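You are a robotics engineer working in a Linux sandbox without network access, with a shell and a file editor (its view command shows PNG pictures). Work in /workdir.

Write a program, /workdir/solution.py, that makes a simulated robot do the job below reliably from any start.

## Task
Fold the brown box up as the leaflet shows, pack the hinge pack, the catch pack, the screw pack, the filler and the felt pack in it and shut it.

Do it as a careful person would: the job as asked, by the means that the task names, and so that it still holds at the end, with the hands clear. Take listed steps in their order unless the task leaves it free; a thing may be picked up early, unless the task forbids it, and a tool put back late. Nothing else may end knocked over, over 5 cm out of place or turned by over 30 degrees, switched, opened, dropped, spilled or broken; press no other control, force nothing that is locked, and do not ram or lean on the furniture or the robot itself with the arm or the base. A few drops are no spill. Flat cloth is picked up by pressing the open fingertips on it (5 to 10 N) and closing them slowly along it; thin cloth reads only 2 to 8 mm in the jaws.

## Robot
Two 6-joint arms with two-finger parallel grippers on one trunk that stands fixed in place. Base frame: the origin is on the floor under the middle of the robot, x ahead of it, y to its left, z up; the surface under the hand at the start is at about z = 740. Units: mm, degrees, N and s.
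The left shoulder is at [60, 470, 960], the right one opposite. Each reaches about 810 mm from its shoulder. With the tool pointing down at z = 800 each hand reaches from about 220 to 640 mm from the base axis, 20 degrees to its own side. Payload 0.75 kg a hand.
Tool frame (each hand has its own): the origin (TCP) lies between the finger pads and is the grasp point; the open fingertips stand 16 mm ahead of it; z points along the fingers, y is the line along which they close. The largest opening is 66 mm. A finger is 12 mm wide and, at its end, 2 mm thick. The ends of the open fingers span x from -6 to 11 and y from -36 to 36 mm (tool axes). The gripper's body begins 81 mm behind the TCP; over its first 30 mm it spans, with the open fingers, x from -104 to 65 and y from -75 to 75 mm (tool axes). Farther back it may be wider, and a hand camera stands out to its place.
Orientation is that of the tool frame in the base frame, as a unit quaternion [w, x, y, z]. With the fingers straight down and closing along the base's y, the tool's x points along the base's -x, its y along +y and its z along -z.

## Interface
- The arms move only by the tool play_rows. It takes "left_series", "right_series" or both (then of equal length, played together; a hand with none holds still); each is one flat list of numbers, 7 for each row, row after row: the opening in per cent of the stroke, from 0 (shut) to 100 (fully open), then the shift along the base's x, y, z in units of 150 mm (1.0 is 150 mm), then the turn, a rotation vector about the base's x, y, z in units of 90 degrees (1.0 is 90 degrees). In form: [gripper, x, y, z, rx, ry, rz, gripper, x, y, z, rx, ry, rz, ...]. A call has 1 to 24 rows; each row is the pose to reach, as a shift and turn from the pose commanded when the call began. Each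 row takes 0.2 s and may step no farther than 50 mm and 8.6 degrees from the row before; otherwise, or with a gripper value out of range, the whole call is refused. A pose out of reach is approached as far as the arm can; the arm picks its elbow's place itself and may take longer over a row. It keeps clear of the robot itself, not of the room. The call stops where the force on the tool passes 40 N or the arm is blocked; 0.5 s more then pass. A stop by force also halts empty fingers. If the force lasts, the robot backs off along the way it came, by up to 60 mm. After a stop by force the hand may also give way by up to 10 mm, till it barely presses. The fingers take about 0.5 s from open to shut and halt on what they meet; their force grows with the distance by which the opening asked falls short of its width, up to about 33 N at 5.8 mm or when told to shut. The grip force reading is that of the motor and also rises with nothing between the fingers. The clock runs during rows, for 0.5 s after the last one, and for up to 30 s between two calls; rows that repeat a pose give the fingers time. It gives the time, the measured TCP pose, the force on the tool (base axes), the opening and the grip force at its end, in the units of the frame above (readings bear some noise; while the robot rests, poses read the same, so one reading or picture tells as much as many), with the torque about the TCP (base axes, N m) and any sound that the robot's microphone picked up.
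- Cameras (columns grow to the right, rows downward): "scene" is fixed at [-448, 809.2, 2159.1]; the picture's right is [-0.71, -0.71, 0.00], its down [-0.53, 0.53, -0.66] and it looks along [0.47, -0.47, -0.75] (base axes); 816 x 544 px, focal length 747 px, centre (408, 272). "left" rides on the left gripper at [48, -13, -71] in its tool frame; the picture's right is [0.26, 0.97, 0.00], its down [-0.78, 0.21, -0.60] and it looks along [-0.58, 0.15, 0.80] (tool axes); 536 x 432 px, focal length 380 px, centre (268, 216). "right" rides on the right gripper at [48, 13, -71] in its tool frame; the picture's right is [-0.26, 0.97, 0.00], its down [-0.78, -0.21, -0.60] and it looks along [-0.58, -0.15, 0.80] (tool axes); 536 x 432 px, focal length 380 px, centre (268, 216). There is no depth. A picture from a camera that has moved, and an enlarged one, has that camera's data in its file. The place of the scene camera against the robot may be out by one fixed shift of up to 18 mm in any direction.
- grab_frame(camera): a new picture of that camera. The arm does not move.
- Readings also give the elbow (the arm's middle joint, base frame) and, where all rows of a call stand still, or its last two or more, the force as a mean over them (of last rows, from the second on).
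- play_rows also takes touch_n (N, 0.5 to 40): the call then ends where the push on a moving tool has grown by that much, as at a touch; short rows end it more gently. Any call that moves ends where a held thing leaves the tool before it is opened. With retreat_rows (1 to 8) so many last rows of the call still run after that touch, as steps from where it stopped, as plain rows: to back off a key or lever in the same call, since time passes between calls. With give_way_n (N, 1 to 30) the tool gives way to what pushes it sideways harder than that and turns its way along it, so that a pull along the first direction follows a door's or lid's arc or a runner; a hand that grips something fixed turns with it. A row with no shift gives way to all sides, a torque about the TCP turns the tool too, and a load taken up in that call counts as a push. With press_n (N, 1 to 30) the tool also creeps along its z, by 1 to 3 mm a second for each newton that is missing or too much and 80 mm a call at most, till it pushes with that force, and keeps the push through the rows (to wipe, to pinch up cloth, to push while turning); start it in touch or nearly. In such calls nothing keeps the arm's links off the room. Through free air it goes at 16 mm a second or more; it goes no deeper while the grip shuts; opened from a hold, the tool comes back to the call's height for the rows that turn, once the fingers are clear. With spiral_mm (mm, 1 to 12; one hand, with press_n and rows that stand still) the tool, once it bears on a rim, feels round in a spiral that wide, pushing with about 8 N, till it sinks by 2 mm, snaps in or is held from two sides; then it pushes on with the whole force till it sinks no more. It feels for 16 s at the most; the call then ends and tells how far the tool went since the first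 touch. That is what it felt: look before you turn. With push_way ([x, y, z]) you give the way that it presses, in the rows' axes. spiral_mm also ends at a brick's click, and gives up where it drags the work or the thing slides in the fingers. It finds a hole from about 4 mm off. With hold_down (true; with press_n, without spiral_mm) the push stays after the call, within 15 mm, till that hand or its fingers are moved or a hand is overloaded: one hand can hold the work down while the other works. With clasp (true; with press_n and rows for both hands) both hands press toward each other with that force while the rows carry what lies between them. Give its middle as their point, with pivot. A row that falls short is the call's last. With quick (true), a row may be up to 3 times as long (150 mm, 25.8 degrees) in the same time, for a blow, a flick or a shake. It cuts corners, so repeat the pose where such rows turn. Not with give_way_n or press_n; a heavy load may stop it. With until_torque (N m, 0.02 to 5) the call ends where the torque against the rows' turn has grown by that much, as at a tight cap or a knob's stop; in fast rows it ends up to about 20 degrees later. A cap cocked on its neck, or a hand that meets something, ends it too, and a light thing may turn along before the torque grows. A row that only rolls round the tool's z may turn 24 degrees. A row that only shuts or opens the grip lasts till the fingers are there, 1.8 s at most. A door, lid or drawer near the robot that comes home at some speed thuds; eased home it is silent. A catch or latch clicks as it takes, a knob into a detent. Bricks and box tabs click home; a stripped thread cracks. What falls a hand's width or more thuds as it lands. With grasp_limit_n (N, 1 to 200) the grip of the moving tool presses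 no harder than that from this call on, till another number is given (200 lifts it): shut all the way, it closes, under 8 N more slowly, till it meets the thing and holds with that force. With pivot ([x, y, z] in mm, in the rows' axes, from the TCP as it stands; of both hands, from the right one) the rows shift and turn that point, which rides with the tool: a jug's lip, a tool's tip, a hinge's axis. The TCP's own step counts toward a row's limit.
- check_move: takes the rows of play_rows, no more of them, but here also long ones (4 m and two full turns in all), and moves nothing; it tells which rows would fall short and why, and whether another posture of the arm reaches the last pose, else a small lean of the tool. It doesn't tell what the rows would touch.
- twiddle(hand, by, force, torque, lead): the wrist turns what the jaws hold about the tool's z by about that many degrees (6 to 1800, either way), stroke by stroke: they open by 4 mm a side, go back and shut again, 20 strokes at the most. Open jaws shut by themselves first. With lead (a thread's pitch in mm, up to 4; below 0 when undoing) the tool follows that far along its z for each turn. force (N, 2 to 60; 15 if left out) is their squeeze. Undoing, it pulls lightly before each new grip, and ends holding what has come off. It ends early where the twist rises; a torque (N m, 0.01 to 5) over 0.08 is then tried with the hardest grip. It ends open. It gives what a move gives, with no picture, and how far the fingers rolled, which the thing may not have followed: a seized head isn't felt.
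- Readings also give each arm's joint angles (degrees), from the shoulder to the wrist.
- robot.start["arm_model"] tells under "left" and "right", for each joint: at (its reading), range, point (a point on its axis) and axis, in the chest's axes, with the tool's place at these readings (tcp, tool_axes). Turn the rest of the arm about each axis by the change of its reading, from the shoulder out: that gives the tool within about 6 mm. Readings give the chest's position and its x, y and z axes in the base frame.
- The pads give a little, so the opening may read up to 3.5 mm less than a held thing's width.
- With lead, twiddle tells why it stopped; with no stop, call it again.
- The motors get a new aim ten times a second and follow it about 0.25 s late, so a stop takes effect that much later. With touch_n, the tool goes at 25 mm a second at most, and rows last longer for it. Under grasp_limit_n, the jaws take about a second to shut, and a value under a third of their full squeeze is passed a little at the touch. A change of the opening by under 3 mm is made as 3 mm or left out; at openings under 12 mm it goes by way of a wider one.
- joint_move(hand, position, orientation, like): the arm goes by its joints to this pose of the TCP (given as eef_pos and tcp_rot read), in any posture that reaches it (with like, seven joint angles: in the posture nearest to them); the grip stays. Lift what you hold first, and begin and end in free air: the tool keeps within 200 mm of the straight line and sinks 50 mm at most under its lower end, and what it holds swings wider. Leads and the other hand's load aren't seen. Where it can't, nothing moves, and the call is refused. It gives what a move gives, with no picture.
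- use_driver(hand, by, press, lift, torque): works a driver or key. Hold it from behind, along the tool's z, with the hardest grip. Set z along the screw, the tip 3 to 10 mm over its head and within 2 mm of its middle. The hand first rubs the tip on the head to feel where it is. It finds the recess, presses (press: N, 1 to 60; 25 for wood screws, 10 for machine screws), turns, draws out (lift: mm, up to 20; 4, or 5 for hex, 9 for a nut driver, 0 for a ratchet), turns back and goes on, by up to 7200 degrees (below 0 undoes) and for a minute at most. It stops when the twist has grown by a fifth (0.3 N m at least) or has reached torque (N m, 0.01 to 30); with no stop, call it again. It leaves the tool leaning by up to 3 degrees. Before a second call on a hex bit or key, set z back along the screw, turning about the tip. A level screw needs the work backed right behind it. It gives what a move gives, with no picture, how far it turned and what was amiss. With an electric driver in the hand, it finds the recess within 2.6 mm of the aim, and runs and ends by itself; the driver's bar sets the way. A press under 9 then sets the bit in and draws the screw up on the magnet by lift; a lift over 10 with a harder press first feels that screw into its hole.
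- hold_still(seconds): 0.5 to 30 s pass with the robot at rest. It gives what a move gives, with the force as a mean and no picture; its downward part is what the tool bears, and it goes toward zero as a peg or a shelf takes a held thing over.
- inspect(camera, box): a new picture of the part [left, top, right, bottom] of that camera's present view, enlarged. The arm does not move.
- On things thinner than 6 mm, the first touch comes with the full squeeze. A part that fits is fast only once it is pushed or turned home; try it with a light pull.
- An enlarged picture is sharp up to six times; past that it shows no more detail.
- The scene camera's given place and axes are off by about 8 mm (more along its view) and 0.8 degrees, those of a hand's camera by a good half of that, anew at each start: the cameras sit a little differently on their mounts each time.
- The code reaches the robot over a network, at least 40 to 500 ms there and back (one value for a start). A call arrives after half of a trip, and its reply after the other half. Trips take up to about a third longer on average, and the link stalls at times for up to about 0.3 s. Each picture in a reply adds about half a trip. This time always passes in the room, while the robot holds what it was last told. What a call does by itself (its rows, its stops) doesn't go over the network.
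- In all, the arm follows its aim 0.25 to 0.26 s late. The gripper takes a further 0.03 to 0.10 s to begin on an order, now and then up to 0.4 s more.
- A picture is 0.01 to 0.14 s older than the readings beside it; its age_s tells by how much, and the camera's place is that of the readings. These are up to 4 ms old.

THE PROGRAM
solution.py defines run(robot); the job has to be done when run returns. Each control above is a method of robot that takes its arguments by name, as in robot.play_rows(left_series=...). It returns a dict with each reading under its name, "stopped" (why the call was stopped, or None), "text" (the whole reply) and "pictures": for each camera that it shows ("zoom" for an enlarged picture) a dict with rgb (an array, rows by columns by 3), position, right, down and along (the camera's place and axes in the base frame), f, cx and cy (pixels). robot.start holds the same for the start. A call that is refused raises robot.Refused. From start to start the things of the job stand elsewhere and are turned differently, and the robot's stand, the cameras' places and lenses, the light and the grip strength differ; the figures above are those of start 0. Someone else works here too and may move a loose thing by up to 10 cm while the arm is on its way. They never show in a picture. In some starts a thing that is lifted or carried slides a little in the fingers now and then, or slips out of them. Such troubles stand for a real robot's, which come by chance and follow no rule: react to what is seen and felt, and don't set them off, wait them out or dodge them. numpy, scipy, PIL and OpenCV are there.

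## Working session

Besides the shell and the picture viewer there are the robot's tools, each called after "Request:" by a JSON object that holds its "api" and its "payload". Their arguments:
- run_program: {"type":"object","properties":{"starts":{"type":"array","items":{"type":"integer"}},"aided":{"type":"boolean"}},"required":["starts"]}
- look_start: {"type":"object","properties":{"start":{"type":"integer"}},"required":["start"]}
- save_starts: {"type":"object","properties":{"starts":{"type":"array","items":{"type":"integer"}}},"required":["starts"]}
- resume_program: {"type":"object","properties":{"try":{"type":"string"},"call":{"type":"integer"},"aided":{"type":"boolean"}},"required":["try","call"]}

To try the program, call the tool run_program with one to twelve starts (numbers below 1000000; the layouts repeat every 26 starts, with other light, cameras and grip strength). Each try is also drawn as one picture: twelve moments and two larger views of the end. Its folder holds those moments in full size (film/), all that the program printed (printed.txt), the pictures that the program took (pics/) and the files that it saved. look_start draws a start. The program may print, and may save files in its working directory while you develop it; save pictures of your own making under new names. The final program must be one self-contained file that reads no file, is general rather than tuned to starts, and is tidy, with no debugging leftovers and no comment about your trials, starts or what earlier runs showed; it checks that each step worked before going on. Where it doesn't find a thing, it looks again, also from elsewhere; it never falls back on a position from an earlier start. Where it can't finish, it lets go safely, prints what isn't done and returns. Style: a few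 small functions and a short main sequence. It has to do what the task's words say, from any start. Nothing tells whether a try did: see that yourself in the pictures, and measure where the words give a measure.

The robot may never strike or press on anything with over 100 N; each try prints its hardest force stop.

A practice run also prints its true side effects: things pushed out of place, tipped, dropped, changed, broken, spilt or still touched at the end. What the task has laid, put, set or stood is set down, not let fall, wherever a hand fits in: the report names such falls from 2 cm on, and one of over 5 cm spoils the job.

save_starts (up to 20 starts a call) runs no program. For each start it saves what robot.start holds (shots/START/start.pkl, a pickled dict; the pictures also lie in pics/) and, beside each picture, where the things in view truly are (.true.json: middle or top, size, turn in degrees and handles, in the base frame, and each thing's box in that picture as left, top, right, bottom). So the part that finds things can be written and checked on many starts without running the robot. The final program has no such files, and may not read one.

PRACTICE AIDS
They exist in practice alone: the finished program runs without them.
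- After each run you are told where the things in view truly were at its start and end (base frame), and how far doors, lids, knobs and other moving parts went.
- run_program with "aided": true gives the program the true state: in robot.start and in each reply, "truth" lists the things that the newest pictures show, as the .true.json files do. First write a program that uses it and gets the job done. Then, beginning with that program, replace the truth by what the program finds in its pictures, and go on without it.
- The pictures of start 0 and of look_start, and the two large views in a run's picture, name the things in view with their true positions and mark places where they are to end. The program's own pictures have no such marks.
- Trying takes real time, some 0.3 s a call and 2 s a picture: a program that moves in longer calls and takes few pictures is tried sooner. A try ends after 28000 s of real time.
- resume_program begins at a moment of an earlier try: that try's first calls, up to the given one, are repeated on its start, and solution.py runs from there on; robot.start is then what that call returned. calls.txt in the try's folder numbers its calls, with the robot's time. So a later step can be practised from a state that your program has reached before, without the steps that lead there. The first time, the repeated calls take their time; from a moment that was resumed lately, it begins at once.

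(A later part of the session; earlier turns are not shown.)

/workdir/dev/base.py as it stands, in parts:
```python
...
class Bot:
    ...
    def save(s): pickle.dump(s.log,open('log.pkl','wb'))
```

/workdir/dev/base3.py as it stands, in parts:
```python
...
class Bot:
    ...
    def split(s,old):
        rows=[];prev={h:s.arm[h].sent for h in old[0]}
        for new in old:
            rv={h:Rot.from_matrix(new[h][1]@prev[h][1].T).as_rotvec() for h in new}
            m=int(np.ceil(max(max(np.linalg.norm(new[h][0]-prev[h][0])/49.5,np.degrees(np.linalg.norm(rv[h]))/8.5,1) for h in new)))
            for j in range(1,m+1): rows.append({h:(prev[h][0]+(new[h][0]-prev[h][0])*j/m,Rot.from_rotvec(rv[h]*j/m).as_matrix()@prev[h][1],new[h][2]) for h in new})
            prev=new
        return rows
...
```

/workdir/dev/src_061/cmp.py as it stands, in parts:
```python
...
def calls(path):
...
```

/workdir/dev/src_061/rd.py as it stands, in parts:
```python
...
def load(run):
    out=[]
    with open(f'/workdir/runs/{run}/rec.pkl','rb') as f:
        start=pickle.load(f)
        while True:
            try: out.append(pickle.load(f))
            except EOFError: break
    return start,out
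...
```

View /workdir/runs/062_start24/film.png

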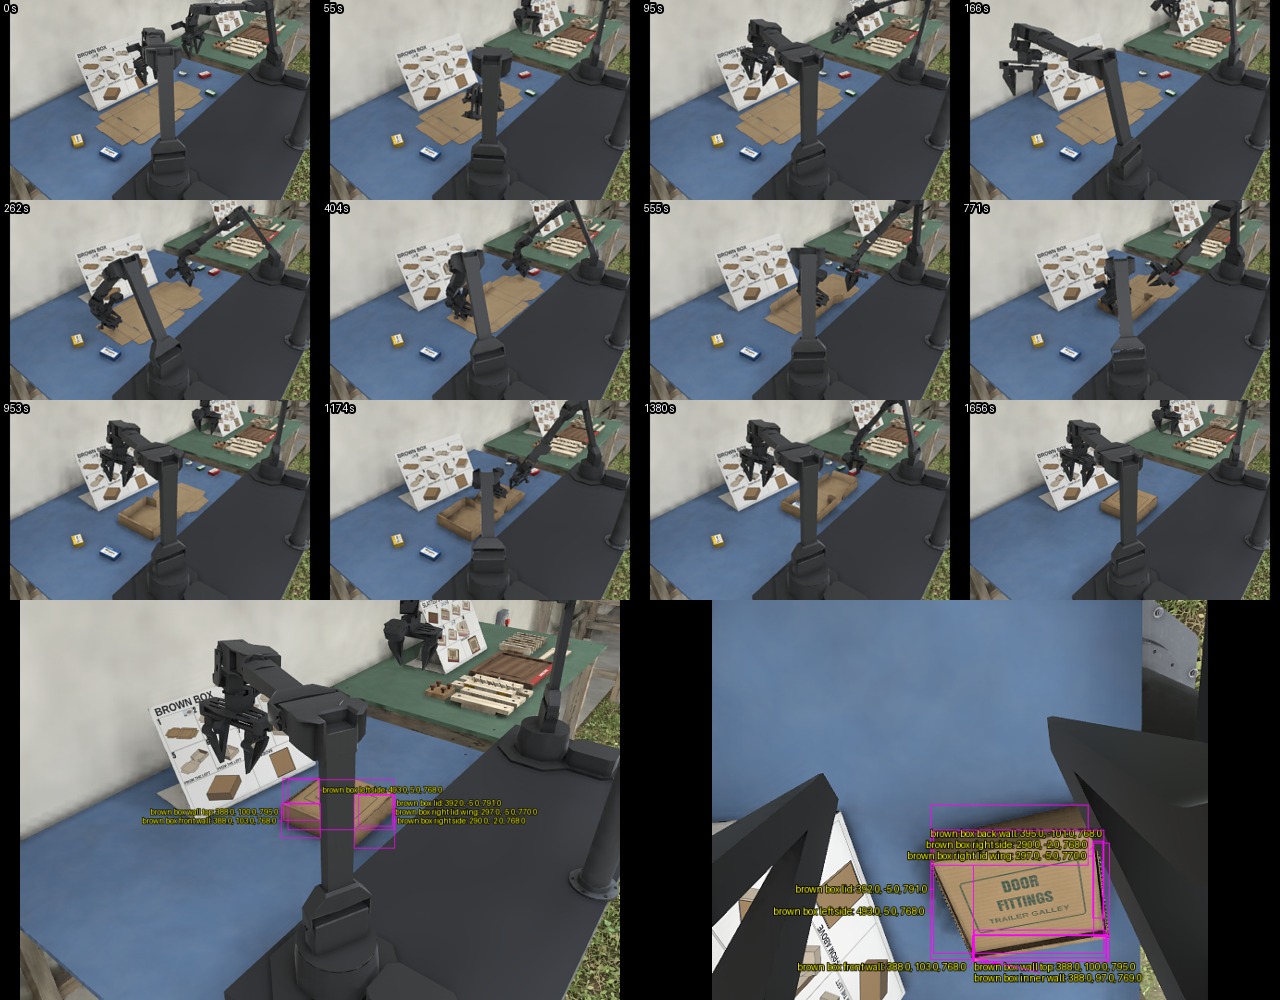

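```bash
cd /workdir/runs; python3 - <<'EOF'
import glob,json,numpy as np,cv2
from PIL import Image,ImageDraw
S=[20,21,22,23,24,25,130,136,138,140,143,145]
def top(f,z):
    j=json.load(open(f[:-4]+'.json'));im=np.array(Image.open(f).convert('RGB'))
    xs,ys=np.meshgrid(np.linspace(-135,135,210),np.linspace(135,-135,210))
    P=np.stack([395+ys,-xs,np.full_like(xs,z)],-1)-j['position']
    d=P@np.array(j['along']);u=j['cx']+j['f']*(P@np.array(j['right']))/d;v=j['cy']+j['f']*(P@np.array(j['down']))/d
    return cv2.remap(im,np.float32(u),np.float32(v),cv2.INTER_LINEAR)
print(json.load(open(sorted(glob.glob('062_start20/pics/*_left.json'))[-1])))
W=Image.new('RGB',(6*212,6*212))
for k,s in enumerate(S):
    L=sorted(glob.glob(f'062_start{s}/pics/*_left.png'),key=lambda f:int(f.split('/')[-1].split('_')[0]))
    R=sorted(glob.glob(f'062_start{s}/pics/*_right.png'),key=lambda f:int(f.split('/')[-1].split('_')[0]))
    for r,(f,z) in enumerate(((L[-3],765),(R[-3],765),(L[-1],790))):
        t=Image.fromarray(top(f,z));ImageDraw.Draw(t).text((3,3),f'{s} {f.split("/")[-1][:-4]}',fill=(255,255,0))
        W.paste(t,(k%6*212,(k//6*3+r)*212))
W.save('/workdir/dev/sheet062.png')
EOF
```

```text
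{'position': [384.4, 369.5, 1121.9], 'right': [0.9483, 0.3174, 0.0037], 'down': [0.2658, -0.8003, 0.5375], 'along': [0.1736, -0.5087, -0.8432], 'f': 379.7, 'cx': 268.0, 'cy': 216.0, 'age_s': 0.025}
```

View /workdir/dev/sheet062.png

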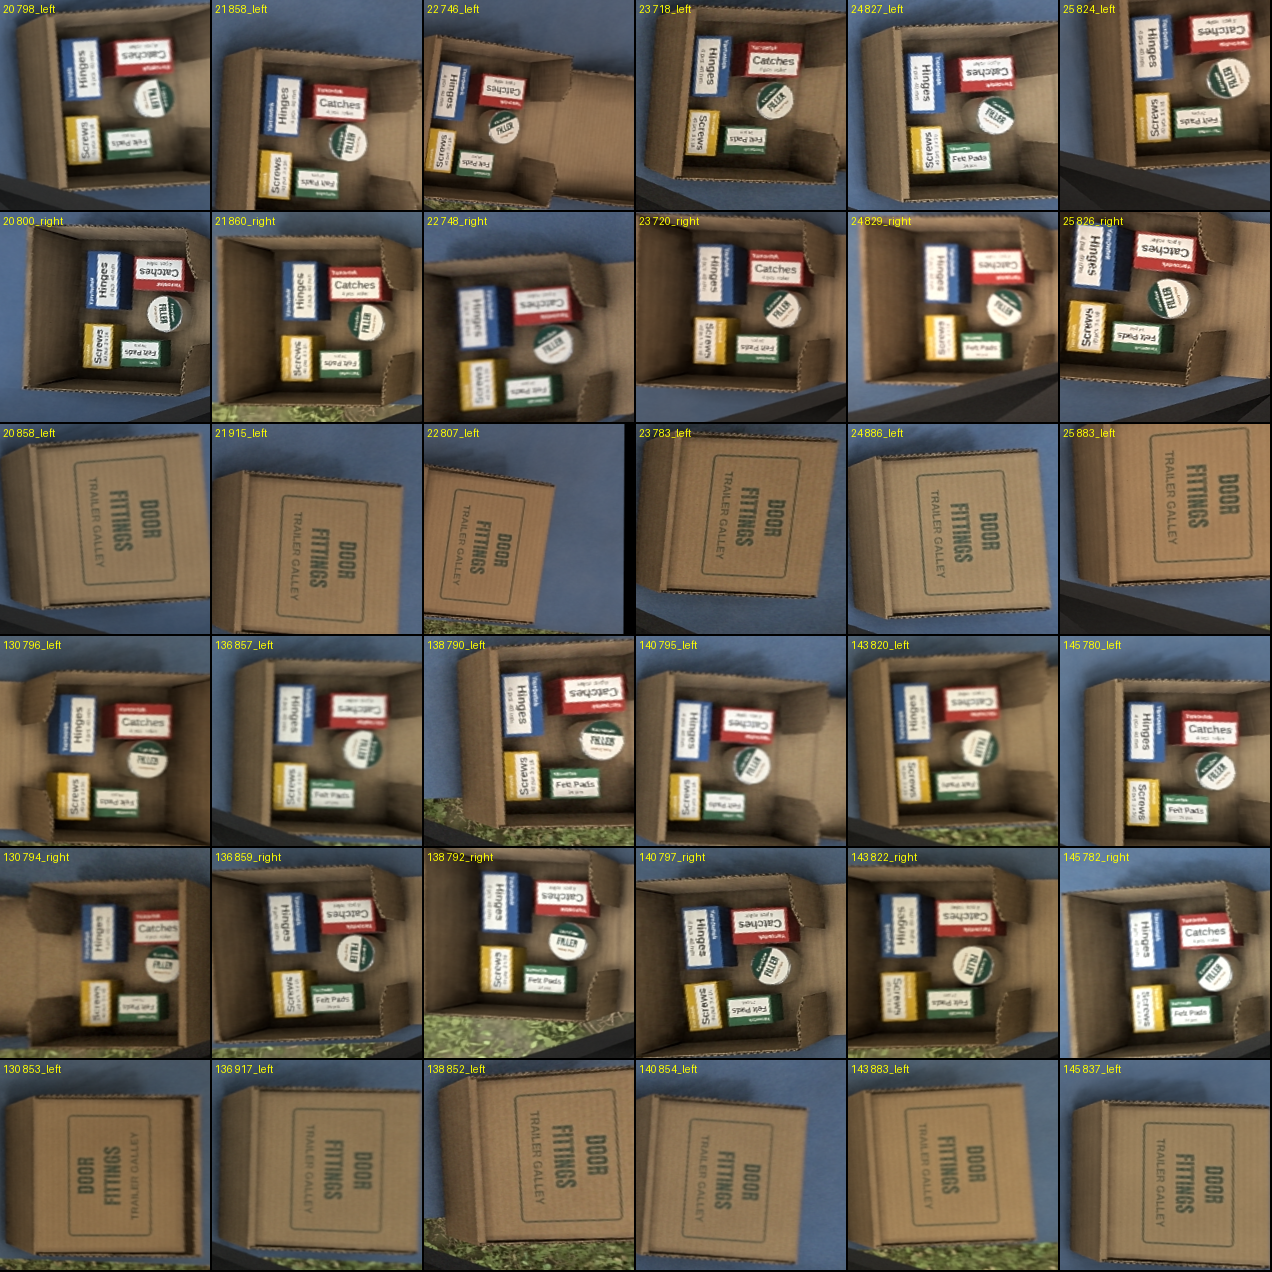

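```bash
cd /workdir; cmp solution.py runs/062_start20/solution.py && echo same; cd runs; for s in 20 24 25 143; do echo "== $s"; python3 - $s <<'EOF'
import sys
L=[l.split() for l in open(f'/workdir/runs/062_start{sys.argv[1]}/calls.txt') if l[0].isdigit()]
for i,l in enumerate(L):
    if l[3]=='joint_move' and i>10 and L[i-1][3]!='joint_move':
        print(l[0],' '.join(f"{b[3][:4]}:{float(b[1])-float(a[1]):.1f}" for a,b in zip(L[i-17:i],L[i-16:i+1])))
EOF
done
```

```text
same
== 20
114 play:2.0 play:1.7 play:2.0 hold:1.1 grab:0.1 play:2.4 play:0.9 play:0.8 play:0.8 play:1.2 play:1.7 play:1.0 play:1.0 play:1.1 play:2.4 play:2.7 join:0.9
== 24
723 hold:1.5 grab:0.2 play:3.6 hold:1.3 grab:0.3 play:3.1 play:1.0 play:0.9 play:1.0 play:1.5 play:2.3 play:1.1 play:1.2 play:1.2 play:2.6 play:3.4 join:1.1
== 25
659 play:4.1 play:3.4 hold:1.2 grab:0.2 play:2.4 play:0.8 play:0.9 play:0.9 play:1.2 play:1.8 play:1.1 play:1.0 play:1.1 play:2.5 play:3.8 play:3.6 join:1.0
== 143
136 hold:1.4 grab:0.3 hold:1.6 grab:0.3 play:4.6 play:2.1 play:1.2 play:1.7 play:1.6 play:1.7 play:1.8 play:1.2 play:1.3 play:1.2 play:2.7 play:2.7 join:1.1
669 hold:1.3 grab:0.4 hold:1.5 grab:0.3 play:3.0 hold:1.3 grab:0.3 play:3.2 play:1.0 play:1.5 play:1.9 play:1.2 play:1.2 play:1.3 play:2.7 play:2.6 join:1.1
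```

Request:
{"api": "run_program", "payload": {"starts": [174,175,176,177,180,181,182,184,186,191,193,196], "aided": false}}

```text
start 174: the program ran to its end; ended at 1570 s after 860 calls; force stops 0; side effects: none; picture: runs/063_start174/film.png
truly, at the start (base frame, mm): brown box middle [457.0, 59.0, 741.0], turned 161.0 degrees; hinge pack middle [641.0, 410.0, 750.0], turned -55.0 degrees; brown box inside top [457.0, 57.0, 743.0], turned 161.0 degrees; catch pack middle [391.0, -502.0, 750.0], turned -27.0 degrees; screw pack middle [359.0, 337.0, 750.0], turned -72.0 degrees; filler middle [579.0, -371.0, 750.0], turned -91.0 degrees; felt pack middle [709.0, -395.0, 749.0], turned 52.0 degrees; brown box lid middle [375.0, -178.0, 741.0], turned to 0.0 degrees (shut 90.0, open 0.0); brown box right side middle [336.0, 101.0, 741.0], turned to 0.0 degrees (shut 90.0, open 0.0); brown box lid flap middle [336.0, -290.0, 741.0], turned to 0.0 degrees (shut 90.0, open 0.0); brown box left lid wing middle [485.0, -220.0, 741.0], turned to 0.0 degrees (shut 90.0, open 0.0); brown box right front ear middle [378.0, 221.0, 741.0], turned to -0.0 degrees (shut 90.0, open 0.0); brown box right lid wing middle [262.0, -143.0, 741.0], turned to 0.0 degrees (shut 90.0, open 0.0); brown box back wall middle [415.0, -62.0, 741.0], turned to -0.0 degrees (shut 90.0, open 0.0); brown box right back ear middle [295.0, -20.0, 741.0], turned to 0.0 degrees (shut 90.0, open 0.0); brown box front wall middle [499.0, 180.0, 741.0], turned to -0.0 degrees (shut 90.0, open 0.0)
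truly, at the end (base frame, mm): brown box wall top middle [400.0, 99.0, 795.0], turned to 90.0 degrees (shut 90.0, open 0.0); brown box back wall middle [400.0, -102.0, 768.0], turned to 89.1 degrees (shut 90.0, open 0.0); brown box front wall middle [400.0, 102.0, 768.0], turned to 89.5 degrees (shut 90.0, open 0.0); brown box inner wall middle [400.0, 96.0, 768.0], turned to 90.5 degrees (shut 90.0, open 0.0); brown box lid middle [400.0, -5.0, 791.0], turned to 92.8 degrees (shut 90.0, open 0.0); brown box left lid wing middle [494.0, -2.0, 770.0], turned to 97.8 degrees (shut 90.0, open 0.0); brown box right lid wing middle [305.0, -3.0, 770.0], turned to 95.5 degrees (shut 90.0, open 0.0); brown box left side middle [502.0, 1.0, 768.0], turned to 89.5 degrees (shut 90.0, open 0.0); brown box right side middle [299.0, 0.0, 768.0], turned to 89.5 degrees (shut 90.0, open 0.0)
truly, parts that move: brown box lid turns from 90 (shut) to 0 (open) degrees: 0 at the start, -2.3 to 92.8 on the way, 92.8 at the end; brown box right side turns from 90 (shut) to 0 (open) degrees: 0 at the start, 0 to 148.9 on the way, 89.5 at the end; brown box lid flap turns from 90 (shut) to 0 (open) degrees: 0 at the start, -9.2 to 115.8 on the way, 85.8 at the end; brown box left lid wing turns from 90 (shut) to 0 (open) degrees: 0 at the start, 0 to 164.1 on the way, 97.8 at the end; brown box right front ear turns from 90 (shut) to 0 (open) degrees: -0 at the start, -37 to 144.1 on the way, 89.6 at the end; brown box right lid wing turns from 90 (shut) to 0 (open) degrees: 0 at the start, 0 to 160.3 on the way, 95.5 at the end; brown box back wall turns from 90 (shut) to 0 (open) degrees: -0 at the start, -0.5 to 90.5 on the way, 89.1 at the end; brown box right back ear turns from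 90 (shut) to 0 (open) degrees: 0 at the start, -36.9 to 151.2 on the way, 89.6 at the end
While trying to move the hinge pack aside: stopped in row 1 (left hand): the held thing left the tool; the commanded pose is now the measured one

start 175: the program ran to its end; ended at 1610 s after 788 calls; force stops 0; side effects: none; picture: runs/063_start175/film.png
truly, at the start (base frame, mm): brown box middle [424.0, 56.0, 741.0], turned 161.0 degrees; hinge pack middle [296.0, 300.0, 750.0], turned 50.0 degrees; brown box inside top [424.0, 54.0, 743.0], turned 161.0 degrees; catch pack middle [714.0, -393.0, 750.0], turned 82.0 degrees; screw pack middle [528.0, 461.0, 750.0], turned 136.0 degrees; filler middle [605.0, -447.0, 750.0], turned -76.0 degrees; felt pack middle [408.0, -520.0, 749.0], turned -115.0 degrees; brown box right side middle [303.0, 98.0, 741.0], turned to 0.0 degrees (shut 90.0, open 0.0); brown box right front ear middle [345.0, 218.0, 741.0], turned to -0.0 degrees (shut 90.0, open 0.0); brown box left lid wing middle [453.0, -224.0, 741.0], turned to 0.0 degrees (shut 90.0, open 0.0); brown box right back ear middle [262.0, -23.0, 741.0], turned to 0.0 degrees (shut 90.0, open 0.0); brown box front wall middle [466.0, 177.0, 741.0], turned to -0.0 degrees (shut 90.0, open 0.0); brown box lid flap middle [303.0, -294.0, 741.0], turned to 0.0 degrees (shut 90.0, open 0.0); brown box back wall middle [382.0, -65.0, 741.0], turned to -0.0 degrees (shut 90.0, open 0.0); brown box wall top middle [476.0, 205.0, 741.0], turned to -0.0 degrees (shut 90.0, open 0.0); brown box lid middle [342.0, -182.0, 741.0], turned to 0.0 degrees (shut 90.0, open 0.0)
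truly, at the end (base frame, mm): brown box wall top middle [394.0, 97.0, 795.0], turned to 89.5 degrees (shut 90.0, open 0.0); brown box front wall middle [393.0, 101.0, 768.0], turned to 89.5 degrees (shut 90.0, open 0.0); brown box back wall middle [395.0, -104.0, 768.0], turned to 88.2 degrees (shut 90.0, open 0.0); brown box inner wall middle [394.0, 94.0, 768.0], turned to 91.0 degrees (shut 90.0, open 0.0); brown box lid middle [394.0, -8.0, 791.0], turned to 93.7 degrees (shut 90.0, open 0.0); brown box left lid wing middle [488.0, -4.0, 770.0], turned to 97.7 degrees (shut 90.0, open 0.0); brown box right lid wing middle [300.0, -6.0, 770.0], turned to 97.8 degrees (shut 90.0, open 0.0); brown box left side middle [496.0, 0.0, 768.0], turned to 89.6 degrees (shut 90.0, open 0.0); brown box right side middle [293.0, -2.0, 768.0], turned to 89.6 degrees (shut 90.0, open 0.0)
truly, parts that move: brown box right side turns from 90 (shut) to 0 (open) degrees: 0 at the start, 0 to 148.7 on the way, 89.6 at the end; brown box right front ear turns from 90 (shut) to 0 (open) degrees: -0 at the start, -36 to 144.3 on the way, 89.6 at the end; brown box left lid wing turns from 90 (shut) to 0 (open) degrees: 0 at the start, 0 to 164.1 on the way, 97.7 at the end; brown box right back ear turns from 90 (shut) to 0 (open) degrees: 0 at the start, -35.9 to 140.7 on the way, 89.5 at the end; brown box front wall turns from 90 (shut) to 0 (open) degrees: -0 at the start, -0 to 90.6 on the way, 89.5 at the end; brown box lid flap turns from 90 (shut) to 0 (open) degrees: 0 at the start, -8.8 to 116.2 on the way, 84.8 at the end; brown box back wall turns from 90 (shut) to 0 (open) degrees: -0 at the start, -0.6 to 90.5 on the way, 88.2 at the end; brown box wall top turns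 from 90 (shut) to 0 (open) degrees: -0 at the start, -0.2 to 98.2 on the way, 89.5 at the end
While trying to move the catch pack aside: the catch pack is not between the fingers
While trying to move the catch pack aside: the catch pack is not between the fingers

start 176: the program ran to its end; ended at 1516 s after 773 calls; force stops 0; side effects: none; picture: runs/063_start176/film.png
truly, at the start (base frame, mm): brown box middle [426.0, 67.0, 741.0], turned 163.0 degrees; hinge pack middle [431.0, 343.0, 750.0], turned -9.0 degrees; brown box inside top [426.0, 65.0, 743.0], turned 163.0 degrees; catch pack middle [288.0, -380.0, 750.0], turned 70.0 degrees; screw pack middle [288.0, 321.0, 750.0], turned 57.0 degrees; filler middle [645.0, -290.0, 750.0], turned 138.0 degrees; felt pack middle [500.0, -333.0, 749.0], turned 44.0 degrees; brown box right front ear middle [341.0, 226.0, 741.0], turned to -0.0 degrees (shut 90.0, open 0.0); brown box front wall middle [464.0, 190.0, 741.0], turned to -0.0 degrees (shut 90.0, open 0.0); brown box wall top middle [473.0, 218.0, 741.0], turned to -0.0 degrees (shut 90.0, open 0.0); brown box right side middle [304.0, 104.0, 741.0], turned to 0.0 degrees (shut 90.0, open 0.0); brown box lid middle [353.0, -173.0, 741.0], turned to 0.0 degrees (shut 90.0, open 0.0); brown box inner wall middle [481.0, 246.0, 741.0], turned to 0.0 degrees (shut 90.0, open 0.0); brown box left lid wing middle [465.0, -211.0, 741.0], turned to 0.0 degrees (shut 90.0, open 0.0); brown box lid flap middle [318.0, -287.0, 741.0], turned to 0.0 degrees (shut 90.0, open 0.0); brown box right lid wing middle [239.0, -142.0, 741.0], turned to 0.0 degrees (shut 90.0, open 0.0)
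truly, at the end (base frame, mm): brown box wall top middle [391.0, 94.0, 795.0], turned to 90.0 degrees (shut 90.0, open 0.0); brown box front wall middle [391.0, 97.0, 768.0], turned to 89.5 degrees (shut 90.0, open 0.0); brown box back wall middle [387.0, -107.0, 768.0], turned to 87.8 degrees (shut 90.0, open 0.0); brown box inner wall middle [391.0, 91.0, 768.0], turned to 90.5 degrees (shut 90.0, open 0.0); brown box lid middle [389.0, -11.0, 791.0], turned to 94.2 degrees (shut 90.0, open 0.0); brown box left lid wing middle [483.0, -11.0, 770.0], turned to 98.7 degrees (shut 90.0, open 0.0); brown box left side middle [490.0, -7.0, 768.0], turned to 89.6 degrees (shut 90.0, open 0.0); brown box right lid wing middle [294.0, -7.0, 770.0], turned to 96.8 degrees (shut 90.0, open 0.0); brown box right side middle [287.0, -2.0, 768.0], turned to 89.6 degrees (shut 90.0, open 0.0)
truly, parts that move: brown box right front ear turns from 90 (shut) to 0 (open) degrees: -0 at the start, -30 to 143.4 on the way, 89.6 at the end; brown box front wall turns from 90 (shut) to 0 (open) degrees: -0 at the start, -0 to 90.7 on the way, 89.5 at the end; brown box wall top turns from 90 (shut) to 0 (open) degrees: -0 at the start, -0.2 to 98.3 on the way, 90 at the end; brown box right side turns from 90 (shut) to 0 (open) degrees: 0 at the start, 0 to 147.4 on the way, 89.6 at the end; brown box lid turns from 90 (shut) to 0 (open) degrees: 0 at the start, -2.3 to 94.2 on the way, 94.2 at the end; brown box inner wall turns from 90 (shut) to 0 (open) degrees: 0 at the start, -0.1 to 111.2 on the way, 90.5 at the end; brown box left lid wing turns from 90 (shut) to 0 (open) degrees: 0 at the start, 0 to 166.6 on the way, 98.7 at the end; brown box lid flap turns from 90 (shut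) to 0 (open) degrees: 0 at the start, -9 to 115.7 on the way, 84.2 at the end

start 177: the program ran to its end; ended at 1741 s after 802 calls; force stops 0; side effects: none; picture: runs/063_start177/film.png
truly, at the start (base frame, mm): brown box middle [438.0, 138.0, 741.0], turned 149.0 degrees; hinge pack middle [493.0, 520.0, 750.0], turned 47.0 degrees; brown box inside top [438.0, 137.0, 743.0], turned 149.0 degrees; catch pack middle [329.0, -326.0, 750.0], turned -97.0 degrees; screw pack middle [654.0, 410.0, 750.0], turned -143.0 degrees; filler middle [712.0, -320.0, 750.0], turned -59.0 degrees; felt pack middle [563.0, -338.0, 749.0], turned -9.0 degrees; brown box right side middle [329.0, 204.0, 741.0], turned to 0.0 degrees (shut 90.0, open 0.0); brown box right front ear middle [394.0, 314.0, 741.0], turned to 0.0 degrees (shut 90.0, open 0.0); brown box right back ear middle [263.0, 95.0, 741.0], turned to 0.0 degrees (shut 90.0, open 0.0); brown box front wall middle [504.0, 248.0, 741.0], turned to -0.0 degrees (shut 90.0, open 0.0); brown box lid middle [309.0, -77.0, 741.0], turned to -0.0 degrees (shut 90.0, open 0.0); brown box wall top middle [520.0, 274.0, 741.0], turned to -0.0 degrees (shut 90.0, open 0.0); brown box back wall middle [373.0, 28.0, 741.0], turned to -0.0 degrees (shut 90.0, open 0.0); brown box right lid wing middle [206.0, -20.0, 741.0], turned to 0.0 degrees (shut 90.0, open 0.0); brown box lid flap middle [248.0, -179.0, 741.0], turned to 0.0 degrees (shut 90.0, open 0.0)
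truly, at the end (base frame, mm): brown box middle [397.0, -3.0, 741.0], turned 180.0 degrees; brown box wall top middle [398.0, 96.0, 795.0], turned to 90.3 degrees (shut 90.0, open 0.0); brown box back wall middle [396.0, -105.0, 768.0], turned to 89.2 degrees (shut 90.0, open 0.0); brown box front wall middle [398.0, 99.0, 768.0], turned to 89.5 degrees (shut 90.0, open 0.0); brown box inner wall middle [398.0, 93.0, 768.0], turned to 90.2 degrees (shut 90.0, open 0.0); brown box lid middle [397.0, -8.0, 791.0], turned to 92.7 degrees (shut 90.0, open 0.0); brown box right lid wing middle [301.0, -5.0, 770.0], turned to 94.4 degrees (shut 90.0, open 0.0); brown box left side middle [499.0, -3.0, 768.0], turned to 89.5 degrees (shut 90.0, open 0.0); brown box right side middle [295.0, -2.0, 768.0], turned to 89.5 degrees (shut 90.0, open 0.0)
truly, parts that move: brown box right side turns from 90 (shut) to 0 (open) degrees: 0 at the start, 0 to 148.6 on the way, 89.5 at the end; brown box right front ear turns from 90 (shut) to 0 (open) degrees: 0 at the start, -35.5 to 148.9 on the way, 89.6 at the end; brown box right back ear turns from 90 (shut) to 0 (open) degrees: 0 at the start, -35.5 to 141 on the way, 89.6 at the end; brown box front wall turns from 90 (shut) to 0 (open) degrees: -0 at the start, -0.1 to 90.5 on the way, 89.5 at the end; brown box lid turns from 90 (shut) to 0 (open) degrees: -0 at the start, -2.3 to 92.7 on the way, 92.7 at the end; brown box wall top turns from 90 (shut) to 0 (open) degrees: -0 at the start, -0.4 to 98.2 on the way, 90.3 at the end; brown box back wall turns from 90 (shut) to 0 (open) degrees: -0 at the start, -0.4 to 90.5 on the way, 89.2 at the end; brown box right lid wing turns from 90 (shut) to 0 (open) degrees: 0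 at the start, 0 to 158.3 on the way, 94.4 at the end

start 180: the program ran to its end; ended at 1471 s after 744 calls; force stops 0; side effects: none; picture: runs/063_start180/film.png
truly, at the start (base frame, mm): brown box middle [462.0, 133.0, 741.0], turned 175.0 degrees; hinge pack middle [386.0, 420.0, 750.0], turned -173.0 degrees; brown box inside top [462.0, 131.0, 743.0], turned 175.0 degrees; catch pack middle [421.0, -409.0, 750.0], turned 69.0 degrees; screw pack middle [553.0, 454.0, 750.0], turned -27.0 degrees; filler middle [535.0, -338.0, 750.0], turned -180.0 degrees; felt pack middle [289.0, -246.0, 749.0], turned 174.0 degrees; brown box right lid wing middle [324.0, -112.0, 741.0], turned to 0.0 degrees (shut 90.0, open 0.0); brown box lid middle [442.0, -118.0, 741.0], turned to 0.0 degrees (shut 90.0, open 0.0); brown box lid flap middle [432.0, -236.0, 741.0], turned to 0.0 degrees (shut 90.0, open 0.0); brown box right back ear middle [324.0, 16.0, 741.0], turned to 0.0 degrees (shut 90.0, open 0.0); brown box right front ear middle [345.0, 270.0, 741.0], turned to -0.0 degrees (shut 90.0, open 0.0); brown box right side middle [334.0, 143.0, 741.0], turned to 0.0 degrees (shut 90.0, open 0.0); brown box back wall middle [452.0, 5.0, 741.0], turned to -0.0 degrees (shut 90.0, open 0.0); brown box front wall middle [472.0, 261.0, 741.0], turned to -0.0 degrees (shut 90.0, open 0.0); brown box wall top middle [475.0, 290.0, 741.0], turned to -0.0 degrees (shut 90.0, open 0.0)
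truly, at the end (base frame, mm): brown box wall top middle [389.0, 100.0, 795.0], turned to 89.6 degrees (shut 90.0, open 0.0); brown box front wall middle [389.0, 103.0, 768.0], turned to 89.5 degrees (shut 90.0, open 0.0); brown box back wall middle [395.0, -101.0, 768.0], turned to 87.8 degrees (shut 90.0, open 0.0); brown box inner wall middle [389.0, 97.0, 768.0], turned to 90.9 degrees (shut 90.0, open 0.0); brown box lid middle [392.0, -5.0, 791.0], turned to 94.1 degrees (shut 90.0, open 0.0); brown box left side middle [494.0, 5.0, 768.0], turned to 89.6 degrees (shut 90.0, open 0.0); brown box right lid wing middle [297.0, -6.0, 770.0], turned to 95.8 degrees (shut 90.0, open 0.0); brown box right side middle [290.0, -2.0, 768.0], turned to 89.6 degrees (shut 90.0, open 0.0)
truly, parts that move: brown box right lid wing turns from 90 (shut) to 0 (open) degrees: 0 at the start, 0 to 160.7 on the way, 95.8 at the end; brown box lid turns from 90 (shut) to 0 (open) degrees: 0 at the start, -2.4 to 94.1 on the way, 94.1 at the end; brown box lid flap turns from 90 (shut) to 0 (open) degrees: 0 at the start, -8.5 to 114.1 on the way, 84.2 at the end; brown box right back ear turns from 90 (shut) to 0 (open) degrees: 0 at the start, -47.6 to 141.9 on the way, 89.5 at the end; brown box right front ear turns from 90 (shut) to 0 (open) degrees: -0 at the start, -47.6 to 141.9 on the way, 89.6 at the end; brown box right side turns from 90 (shut) to 0 (open) degrees: 0 at the start, 0 to 151.6 on the way, 89.6 at the end; brown box back wall turns from 90 (shut) to 0 (open) degrees: -0 at the start, -0.4 to 90.5 on the way, 87.8 at the end; brown box front wall turns from 90 (shut) to 0 (open) degrees: -0 at the start, -0 to 90.5 on the way, 89.5 at the end

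start 181: the program ran to its end; ended at 1654 s after 810 calls; force stops 0; side effects: none; picture: runs/063_start181/film.png
truly, at the start (base frame, mm): brown box middle [397.0, 71.0, 741.0], turned 177.0 degrees; hinge pack middle [566.0, 498.0, 750.0], turned 61.0 degrees; brown box inside top [397.0, 70.0, 743.0], turned 177.0 degrees; catch pack middle [397.0, -426.0, 750.0], turned -14.0 degrees; screw pack middle [276.0, 449.0, 750.0], turned -95.0 degrees; filler middle [676.0, -216.0, 750.0], turned -31.0 degrees; felt pack middle [493.0, -470.0, 749.0], turned 63.0 degrees; brown box back wall middle [390.0, -57.0, 741.0], turned to -0.0 degrees (shut 90.0, open 0.0); brown box lid middle [383.0, -180.0, 741.0], turned to 0.0 degrees (shut 90.0, open 0.0); brown box right lid wing middle [265.0, -177.0, 741.0], turned to 0.0 degrees (shut 90.0, open 0.0); brown box left lid wing middle [501.0, -190.0, 741.0], turned to 0.0 degrees (shut 90.0, open 0.0); brown box left back ear middle [518.0, -63.0, 741.0], turned to 0.0 degrees (shut 90.0, open 0.0); brown box lid flap middle [377.0, -298.0, 741.0], turned to 0.0 degrees (shut 90.0, open 0.0); brown box right side middle [269.0, 78.0, 741.0], turned to 0.0 degrees (shut 90.0, open 0.0); brown box right front ear middle [276.0, 206.0, 741.0], turned to -0.0 degrees (shut 90.0, open 0.0); brown box front wall middle [404.0, 199.0, 741.0], turned to -0.0 degrees (shut 90.0, open 0.0)
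truly, at the end (base frame, mm): brown box wall top middle [406.0, 100.0, 795.0], turned to 89.0 degrees (shut 90.0, open 0.0); brown box front wall middle [406.0, 103.0, 768.0], turned to 89.5 degrees (shut 90.0, open 0.0); brown box inner wall middle [406.0, 96.0, 769.0], turned to 91.4 degrees (shut 90.0, open 0.0); brown box back wall middle [408.0, -102.0, 768.0], turned to 87.8 degrees (shut 90.0, open 0.0); brown box lid middle [407.0, -6.0, 791.0], turned to 94.2 degrees (shut 90.0, open 0.0); brown box right lid wing middle [311.0, -4.0, 770.0], turned to 92.7 degrees (shut 90.0, open 0.0); brown box left side middle [509.0, 2.0, 768.0], turned to 89.6 degrees (shut 90.0, open 0.0); brown box left lid wing middle [501.0, -2.0, 770.0], turned to 99.1 degrees (shut 90.0, open 0.0); brown box right side middle [305.0, 0.0, 768.0], turned to 89.6 degrees (shut 90.0, open 0.0)
truly, parts that move: brown box back wall turns from 90 (shut) to 0 (open) degrees: -0 at the start, -0.7 to 90.5 on the way, 87.8 at the end; brown box lid turns from 90 (shut) to 0 (open) degrees: 0 at the start, -2.2 to 94.2 on the way, 94.2 at the end; brown box right lid wing turns from 90 (shut) to 0 (open) degrees: 0 at the start, 0 to 156.4 on the way, 92.7 at the end; brown box left lid wing turns from 90 (shut) to 0 (open) degrees: 0 at the start, 0 to 167.2 on the way, 99.1 at the end; brown box left back ear turns from 90 (shut) to 0 (open) degrees: 0 at the start, -26.4 to 145.1 on the way, 89.5 at the end; brown box lid flap turns from 90 (shut) to 0 (open) degrees: 0 at the start, -8.7 to 113.8 on the way, 84.2 at the end; brown box right side turns from 90 (shut) to 0 (open) degrees: 0 at the start, 0 to 151.1 on the way, 89.6 at the end; brown box right front ear turns from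 90 (shut) to 0 (open) degrees: -0 at the start, -45.3 to 141.5 on the way, 89.6 at the end

start 182: the program ran to its end; ended at 1455 s after 755 calls; force stops 0; side effects: none; picture: runs/063_start182/film.png
truly, at the start (base frame, mm): brown box middle [432.0, -39.0, 741.0], turned 22.0 degrees; hinge pack middle [407.0, 461.0, 750.0], turned 33.0 degrees; brown box inside top [432.0, -38.0, 743.0], turned 22.0 degrees; catch pack middle [476.0, -358.0, 750.0], turned 123.0 degrees; screw pack middle [516.0, 342.0, 750.0], turned 31.0 degrees; filler middle [407.0, -471.0, 750.0], turned -64.0 degrees; felt pack middle [344.0, -310.0, 749.0], turned 24.0 degrees; brown box left front ear middle [360.0, -205.0, 741.0], turned to -0.0 degrees (shut 90.0, open 0.0); brown box back wall middle [385.0, 80.0, 741.0], turned to -0.0 degrees (shut 90.0, open 0.0); brown box left back ear middle [266.0, 32.0, 741.0], turned to 0.0 degrees (shut 90.0, open 0.0); brown box lid middle [340.0, 194.0, 741.0], turned to -0.0 degrees (shut 90.0, open 0.0); brown box front wall middle [480.0, -159.0, 741.0], turned to -0.0 degrees (shut 90.0, open 0.0); brown box left side middle [313.0, -86.0, 741.0], turned to 0.0 degrees (shut 90.0, open 0.0); brown box wall top middle [491.0, -186.0, 741.0], turned to -0.0 degrees (shut 90.0, open 0.0); brown box inner wall middle [501.0, -214.0, 741.0], turned to -0.0 degrees (shut 90.0, open 0.0); brown box left lid wing middle [229.0, 154.0, 741.0], turned to 0.0 degrees (shut 90.0, open 0.0)
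truly, at the end (base frame, mm): brown box wall top middle [396.0, -101.0, 795.0], turned to 90.4 degrees (shut 90.0, open 0.0); brown box front wall middle [396.0, -104.0, 768.0], turned to 89.5 degrees (shut 90.0, open 0.0); brown box inner wall middle [396.0, -98.0, 768.0], turned to 90.0 degrees (shut 90.0, open 0.0); brown box back wall middle [396.0, 100.0, 768.0], turned to 87.8 degrees (shut 90.0, open 0.0); brown box lid middle [396.0, 5.0, 791.0], turned to 94.2 degrees (shut 90.0, open 0.0); brown box right side middle [498.0, -3.0, 768.0], turned to 89.6 degrees (shut 90.0, open 0.0); brown box left side middle [294.0, -2.0, 768.0], turned to 89.6 degrees (shut 90.0, open 0.0); brown box left lid wing middle [301.0, 2.0, 770.0], turned to 96.4 degrees (shut 90.0, open 0.0)
truly, parts that move: brown box left front ear turns from 90 (shut) to 0 (open) degrees: -0 at the start, -34 to 141.8 on the way, 89.6 at the end; brown box back wall turns from 90 (shut) to 0 (open) degrees: -0 at the start, -0.2 to 90.5 on the way, 87.8 at the end; brown box left back ear turns from 90 (shut) to 0 (open) degrees: 0 at the start, -34 to 148.1 on the way, 89.6 at the end; brown box lid turns from 90 (shut) to 0 (open) degrees: -0 at the start, -2.4 to 94.2 on the way, 94.2 at the end; brown box front wall turns from 90 (shut) to 0 (open) degrees: -0 at the start, -0 to 90.9 on the way, 89.5 at the end; brown box left side turns from 90 (shut) to 0 (open) degrees: 0 at the start, 0 to 148.2 on the way, 89.6 at the end; brown box wall top turns from 90 (shut) to 0 (open) degrees: -0 at the start, -0.3 to 98.1 on the way, 90.4 at the end; brown box inner wall turns from 90 (shut) to 0 (open) degrees: -0 at the start, -0 to 110.4 on the way, 90 at the end

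start 184: the program ran to its end; ended at 1697 s after 804 calls; force stops 0; side effects: none; picture: runs/063_start184/film.png
truly, at the start (base frame, mm): brown box middle [468.0, 38.0, 741.0], turned 156.0 degrees; hinge pack middle [289.0, 433.0, 750.0], turned 8.0 degrees; brown box inside top [467.0, 36.0, 743.0], turned 156.0 degrees; catch pack middle [321.0, -406.0, 750.0], turned 109.0 degrees; screw pack middle [566.0, 418.0, 750.0], turned -169.0 degrees; filler middle [578.0, -290.0, 750.0], turned -135.0 degrees; felt pack middle [665.0, -336.0, 749.0], turned -153.0 degrees; brown box right front ear middle [404.0, 207.0, 741.0], turned to -0.0 degrees (shut 90.0, open 0.0); brown box right side middle [351.0, 91.0, 741.0], turned to 0.0 degrees (shut 90.0, open 0.0); brown box front wall middle [521.0, 155.0, 741.0], turned to -0.0 degrees (shut 90.0, open 0.0); brown box wall top middle [533.0, 182.0, 741.0], turned to -0.0 degrees (shut 90.0, open 0.0); brown box inner wall middle [545.0, 208.0, 741.0], turned to 0.0 degrees (shut 90.0, open 0.0); wide door rail middle [383.0, -903.0, 755.0], turned -90.0 degrees; brown box right back ear middle [299.0, -25.0, 741.0], turned to 0.0 degrees (shut 90.0, open 0.0); narrow door rail middle [383.0, -978.0, 755.0], turned -90.0 degrees; brown box left front ear middle [637.0, 101.0, 741.0], turned to -0.0 degrees (shut 90.0, open 0.0)
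truly, at the end (base frame, mm): brown box wall top middle [389.0, 102.0, 795.0], turned to 89.1 degrees (shut 90.0, open 0.0); brown box front wall middle [389.0, 106.0, 768.0], turned to 89.5 degrees (shut 90.0, open 0.0); brown box back wall middle [390.0, -99.0, 768.0], turned to 87.8 degrees (shut 90.0, open 0.0); brown box inner wall middle [389.0, 99.0, 769.0], turned to 91.4 degrees (shut 90.0, open 0.0); brown box lid middle [390.0, -3.0, 791.0], turned to 94.0 degrees (shut 90.0, open 0.0); brown box left lid wing middle [484.0, 0.0, 771.0], turned to 98.6 degrees (shut 90.0, open 0.0); brown box left side middle [491.0, 4.0, 768.0], turned to 89.6 degrees (shut 90.0, open 0.0); brown box right lid wing middle [295.0, -1.0, 770.0], turned to 96.4 degrees (shut 90.0, open 0.0)
truly, parts that move: brown box right front ear turns from 90 (shut) to 0 (open) degrees: -0 at the start, -42.9 to 140 on the way, 89.6 at the end; brown box right side turns from 90 (shut) to 0 (open) degrees: 0 at the start, 0 to 150.4 on the way, 88.9 at the end; brown box front wall turns from 90 (shut) to 0 (open) degrees: -0 at the start, -0 to 90.7 on the way, 89.5 at the end; brown box wall top turns from 90 (shut) to 0 (open) degrees: -0 at the start, -0.3 to 98.2 on the way, 89.1 at the end; brown box inner wall turns from 90 (shut) to 0 (open) degrees: 0 at the start, -0.1 to 110.9 on the way, 91.4 at the end; brown box right back ear turns from 90 (shut) to 0 (open) degrees: 0 at the start, -42.8 to 142.7 on the way, 89.5 at the end; brown box left front ear turns from 90 (shut) to 0 (open) degrees: -0 at the start, -22.7 to 148.6 on the way, 89.6 at the end; brown box lid flap turns from 90 (shut) to 0 (open) degrees: 0 at the start, -9.5 to 116.5 on the way, 84.4 at the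 end
While trying to move the filler aside: the filler is not between the fingers

start 186: the program ran to its end; ended at 1704 s after 813 calls; force stops 0; side effects: none; picture: runs/063_start186/film.png
truly, at the start (base frame, mm): brown box middle [494.0, 23.0, 741.0], turned 178.0 degrees; hinge pack middle [683.0, 285.0, 750.0], turned -14.0 degrees; brown box inside top [494.0, 21.0, 743.0], turned 178.0 degrees; catch pack middle [459.0, -490.0, 750.0], turned -93.0 degrees; screw pack middle [434.0, 388.0, 750.0], turned 15.0 degrees; filler middle [365.0, -443.0, 750.0], turned 84.0 degrees; felt pack middle [325.0, -356.0, 749.0], turned 35.0 degrees; brown box right front ear middle [371.0, 155.0, 741.0], turned to -0.0 degrees (shut 90.0, open 0.0); brown box right side middle [366.0, 28.0, 741.0], turned to 0.0 degrees (shut 90.0, open 0.0); brown box front wall middle [499.0, 151.0, 741.0], turned to -0.0 degrees (shut 90.0, open 0.0); brown box wall top middle [500.0, 181.0, 741.0], turned to -0.0 degrees (shut 90.0, open 0.0); brown box inner wall middle [501.0, 210.0, 741.0], turned to 0.0 degrees (shut 90.0, open 0.0); brown box right lid wing middle [366.0, -227.0, 741.0], turned to 0.0 degrees (shut 90.0, open 0.0); brown box lid middle [485.0, -228.0, 741.0], turned to 0.0 degrees (shut 90.0, open 0.0); brown box lid flap middle [480.0, -347.0, 741.0], turned to 0.0 degrees (shut 90.0, open 0.0); brown box right back ear middle [361.0, -100.0, 741.0], turned to 0.0 degrees (shut 90.0, open 0.0)
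truly, at the end (base frame, mm): brown box middle [391.0, -1.0, 741.0], turned 180.0 degrees; brown box wall top middle [392.0, 97.0, 795.0], turned to 89.6 degrees (shut 90.0, open 0.0); brown box back wall middle [391.0, -104.0, 768.0], turned to 87.8 degrees (shut 90.0, open 0.0); brown box front wall middle [392.0, 101.0, 768.0], turned to 89.5 degrees (shut 90.0, open 0.0); brown box inner wall middle [392.0, 94.0, 768.0], turned to 90.9 degrees (shut 90.0, open 0.0); brown box lid middle [391.0, -8.0, 791.0], turned to 94.0 degrees (shut 90.0, open 0.0); brown box left lid wing middle [486.0, -6.0, 771.0], turned to 97.8 degrees (shut 90.0, open 0.0); brown box right lid wing middle [297.0, -5.0, 770.0], turned to 96.3 degrees (shut 90.0, open 0.0); brown box left side middle [493.0, -2.0, 768.0], turned to 89.6 degrees (shut 90.0, open 0.0); brown box right side middle [290.0, -1.0, 768.0], turned to 89.6 degrees (shut 90.0, open 0.0)
truly, parts that move: brown box right front ear turns from 90 (shut) to 0 (open) degrees: -0 at the start, -33.4 to 146.5 on the way, 89.6 at the end; brown box right side turns from 90 (shut) to 0 (open) degrees: 0 at the start, 0 to 148.1 on the way, 89.6 at the end; brown box front wall turns from 90 (shut) to 0 (open) degrees: -0 at the start, -0 to 90.5 on the way, 89.5 at the end; brown box wall top turns from 90 (shut) to 0 (open) degrees: -0 at the start, -0.3 to 98.2 on the way, 89.6 at the end; brown box inner wall turns from 90 (shut) to 0 (open) degrees: 0 at the start, 0 to 109.9 on the way, 90.9 at the end; brown box right lid wing turns from 90 (shut) to 0 (open) degrees: 0 at the start, 0 to 162.6 on the way, 96.3 at the end; brown box lid turns from 90 (shut) to 0 (open) degrees: 0 at the start, -2.4 to 94 on the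 way, 94 at the end; brown box lid flap turns from 90 (shut) to 0 (open) degrees: 0 at the start, -8.6 to 110.5 on the way, 84.3 at the end
While trying to move the hinge pack aside: stopped in row 10 (left hand): the held thing left the tool; the commanded pose is now the measured one

start 191: the program ran to its end; ended at 1530 s after 807 calls; force stops 0; side effects: none; picture: runs/063_start191/film.png
truly, at the start (base frame, mm): brown box middle [398.0, 173.0, 741.0], turned -171.0 degrees; hinge pack middle [340.0, 488.0, 750.0], turned -141.0 degrees; brown box inside top [398.0, 171.0, 743.0], turned -171.0 degrees; catch pack middle [657.0, -233.0, 750.0], turned 179.0 degrees; screw pack middle [578.0, 438.0, 750.0], turned -103.0 degrees; filler middle [637.0, -309.0, 750.0], turned -81.0 degrees; felt pack middle [285.0, -221.0, 749.0], turned 53.0 degrees; brown box front wall middle [377.0, 300.0, 741.0], turned to -0.0 degrees (shut 90.0, open 0.0); brown box wall top middle [372.0, 329.0, 741.0], turned to -0.0 degrees (shut 90.0, open 0.0); brown box inner wall middle [368.0, 358.0, 741.0], turned to 0.0 degrees (shut 90.0, open 0.0); brown box left side middle [525.0, 194.0, 741.0], turned to 0.0 degrees (shut 90.0, open 0.0); brown box left front ear middle [504.0, 320.0, 741.0], turned to -0.0 degrees (shut 90.0, open 0.0); brown box right side middle [272.0, 152.0, 741.0], turned to 0.0 degrees (shut 90.0, open 0.0); brown box right back ear middle [293.0, 26.0, 741.0], turned to 0.0 degrees (shut 90.0, open 0.0); brown box right front ear middle [251.0, 278.0, 741.0], turned to -0.0 degrees (shut 90.0, open 0.0); brown box right lid wing middle [323.0, -98.0, 741.0], turned to 0.0 degrees (shut 90.0, open 0.0)
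truly, at the end (base frame, mm): brown box middle [393.0, 1.0, 741.0], turned 180.0 degrees; brown box wall top middle [394.0, 99.0, 795.0], turned to 89.3 degrees (shut 90.0, open 0.0); brown box front wall middle [394.0, 102.0, 768.0], turned to 89.5 degrees (shut 90.0, open 0.0); brown box inner wall middle [394.0, 96.0, 769.0], turned to 91.2 degrees (shut 90.0, open 0.0); brown box back wall middle [392.0, -102.0, 768.0], turned to 89.1 degrees (shut 90.0, open 0.0); brown box lid middle [393.0, -5.0, 791.0], turned to 92.8 degrees (shut 90.0, open 0.0); brown box left side middle [495.0, 0.0, 768.0], turned to 89.5 degrees (shut 90.0, open 0.0); brown box right lid wing middle [298.0, -2.0, 770.0], turned to 95.9 degrees (shut 90.0, open 0.0); brown box right side middle [291.0, 1.0, 768.0], turned to 89.7 degrees (shut 90.0, open 0.0)
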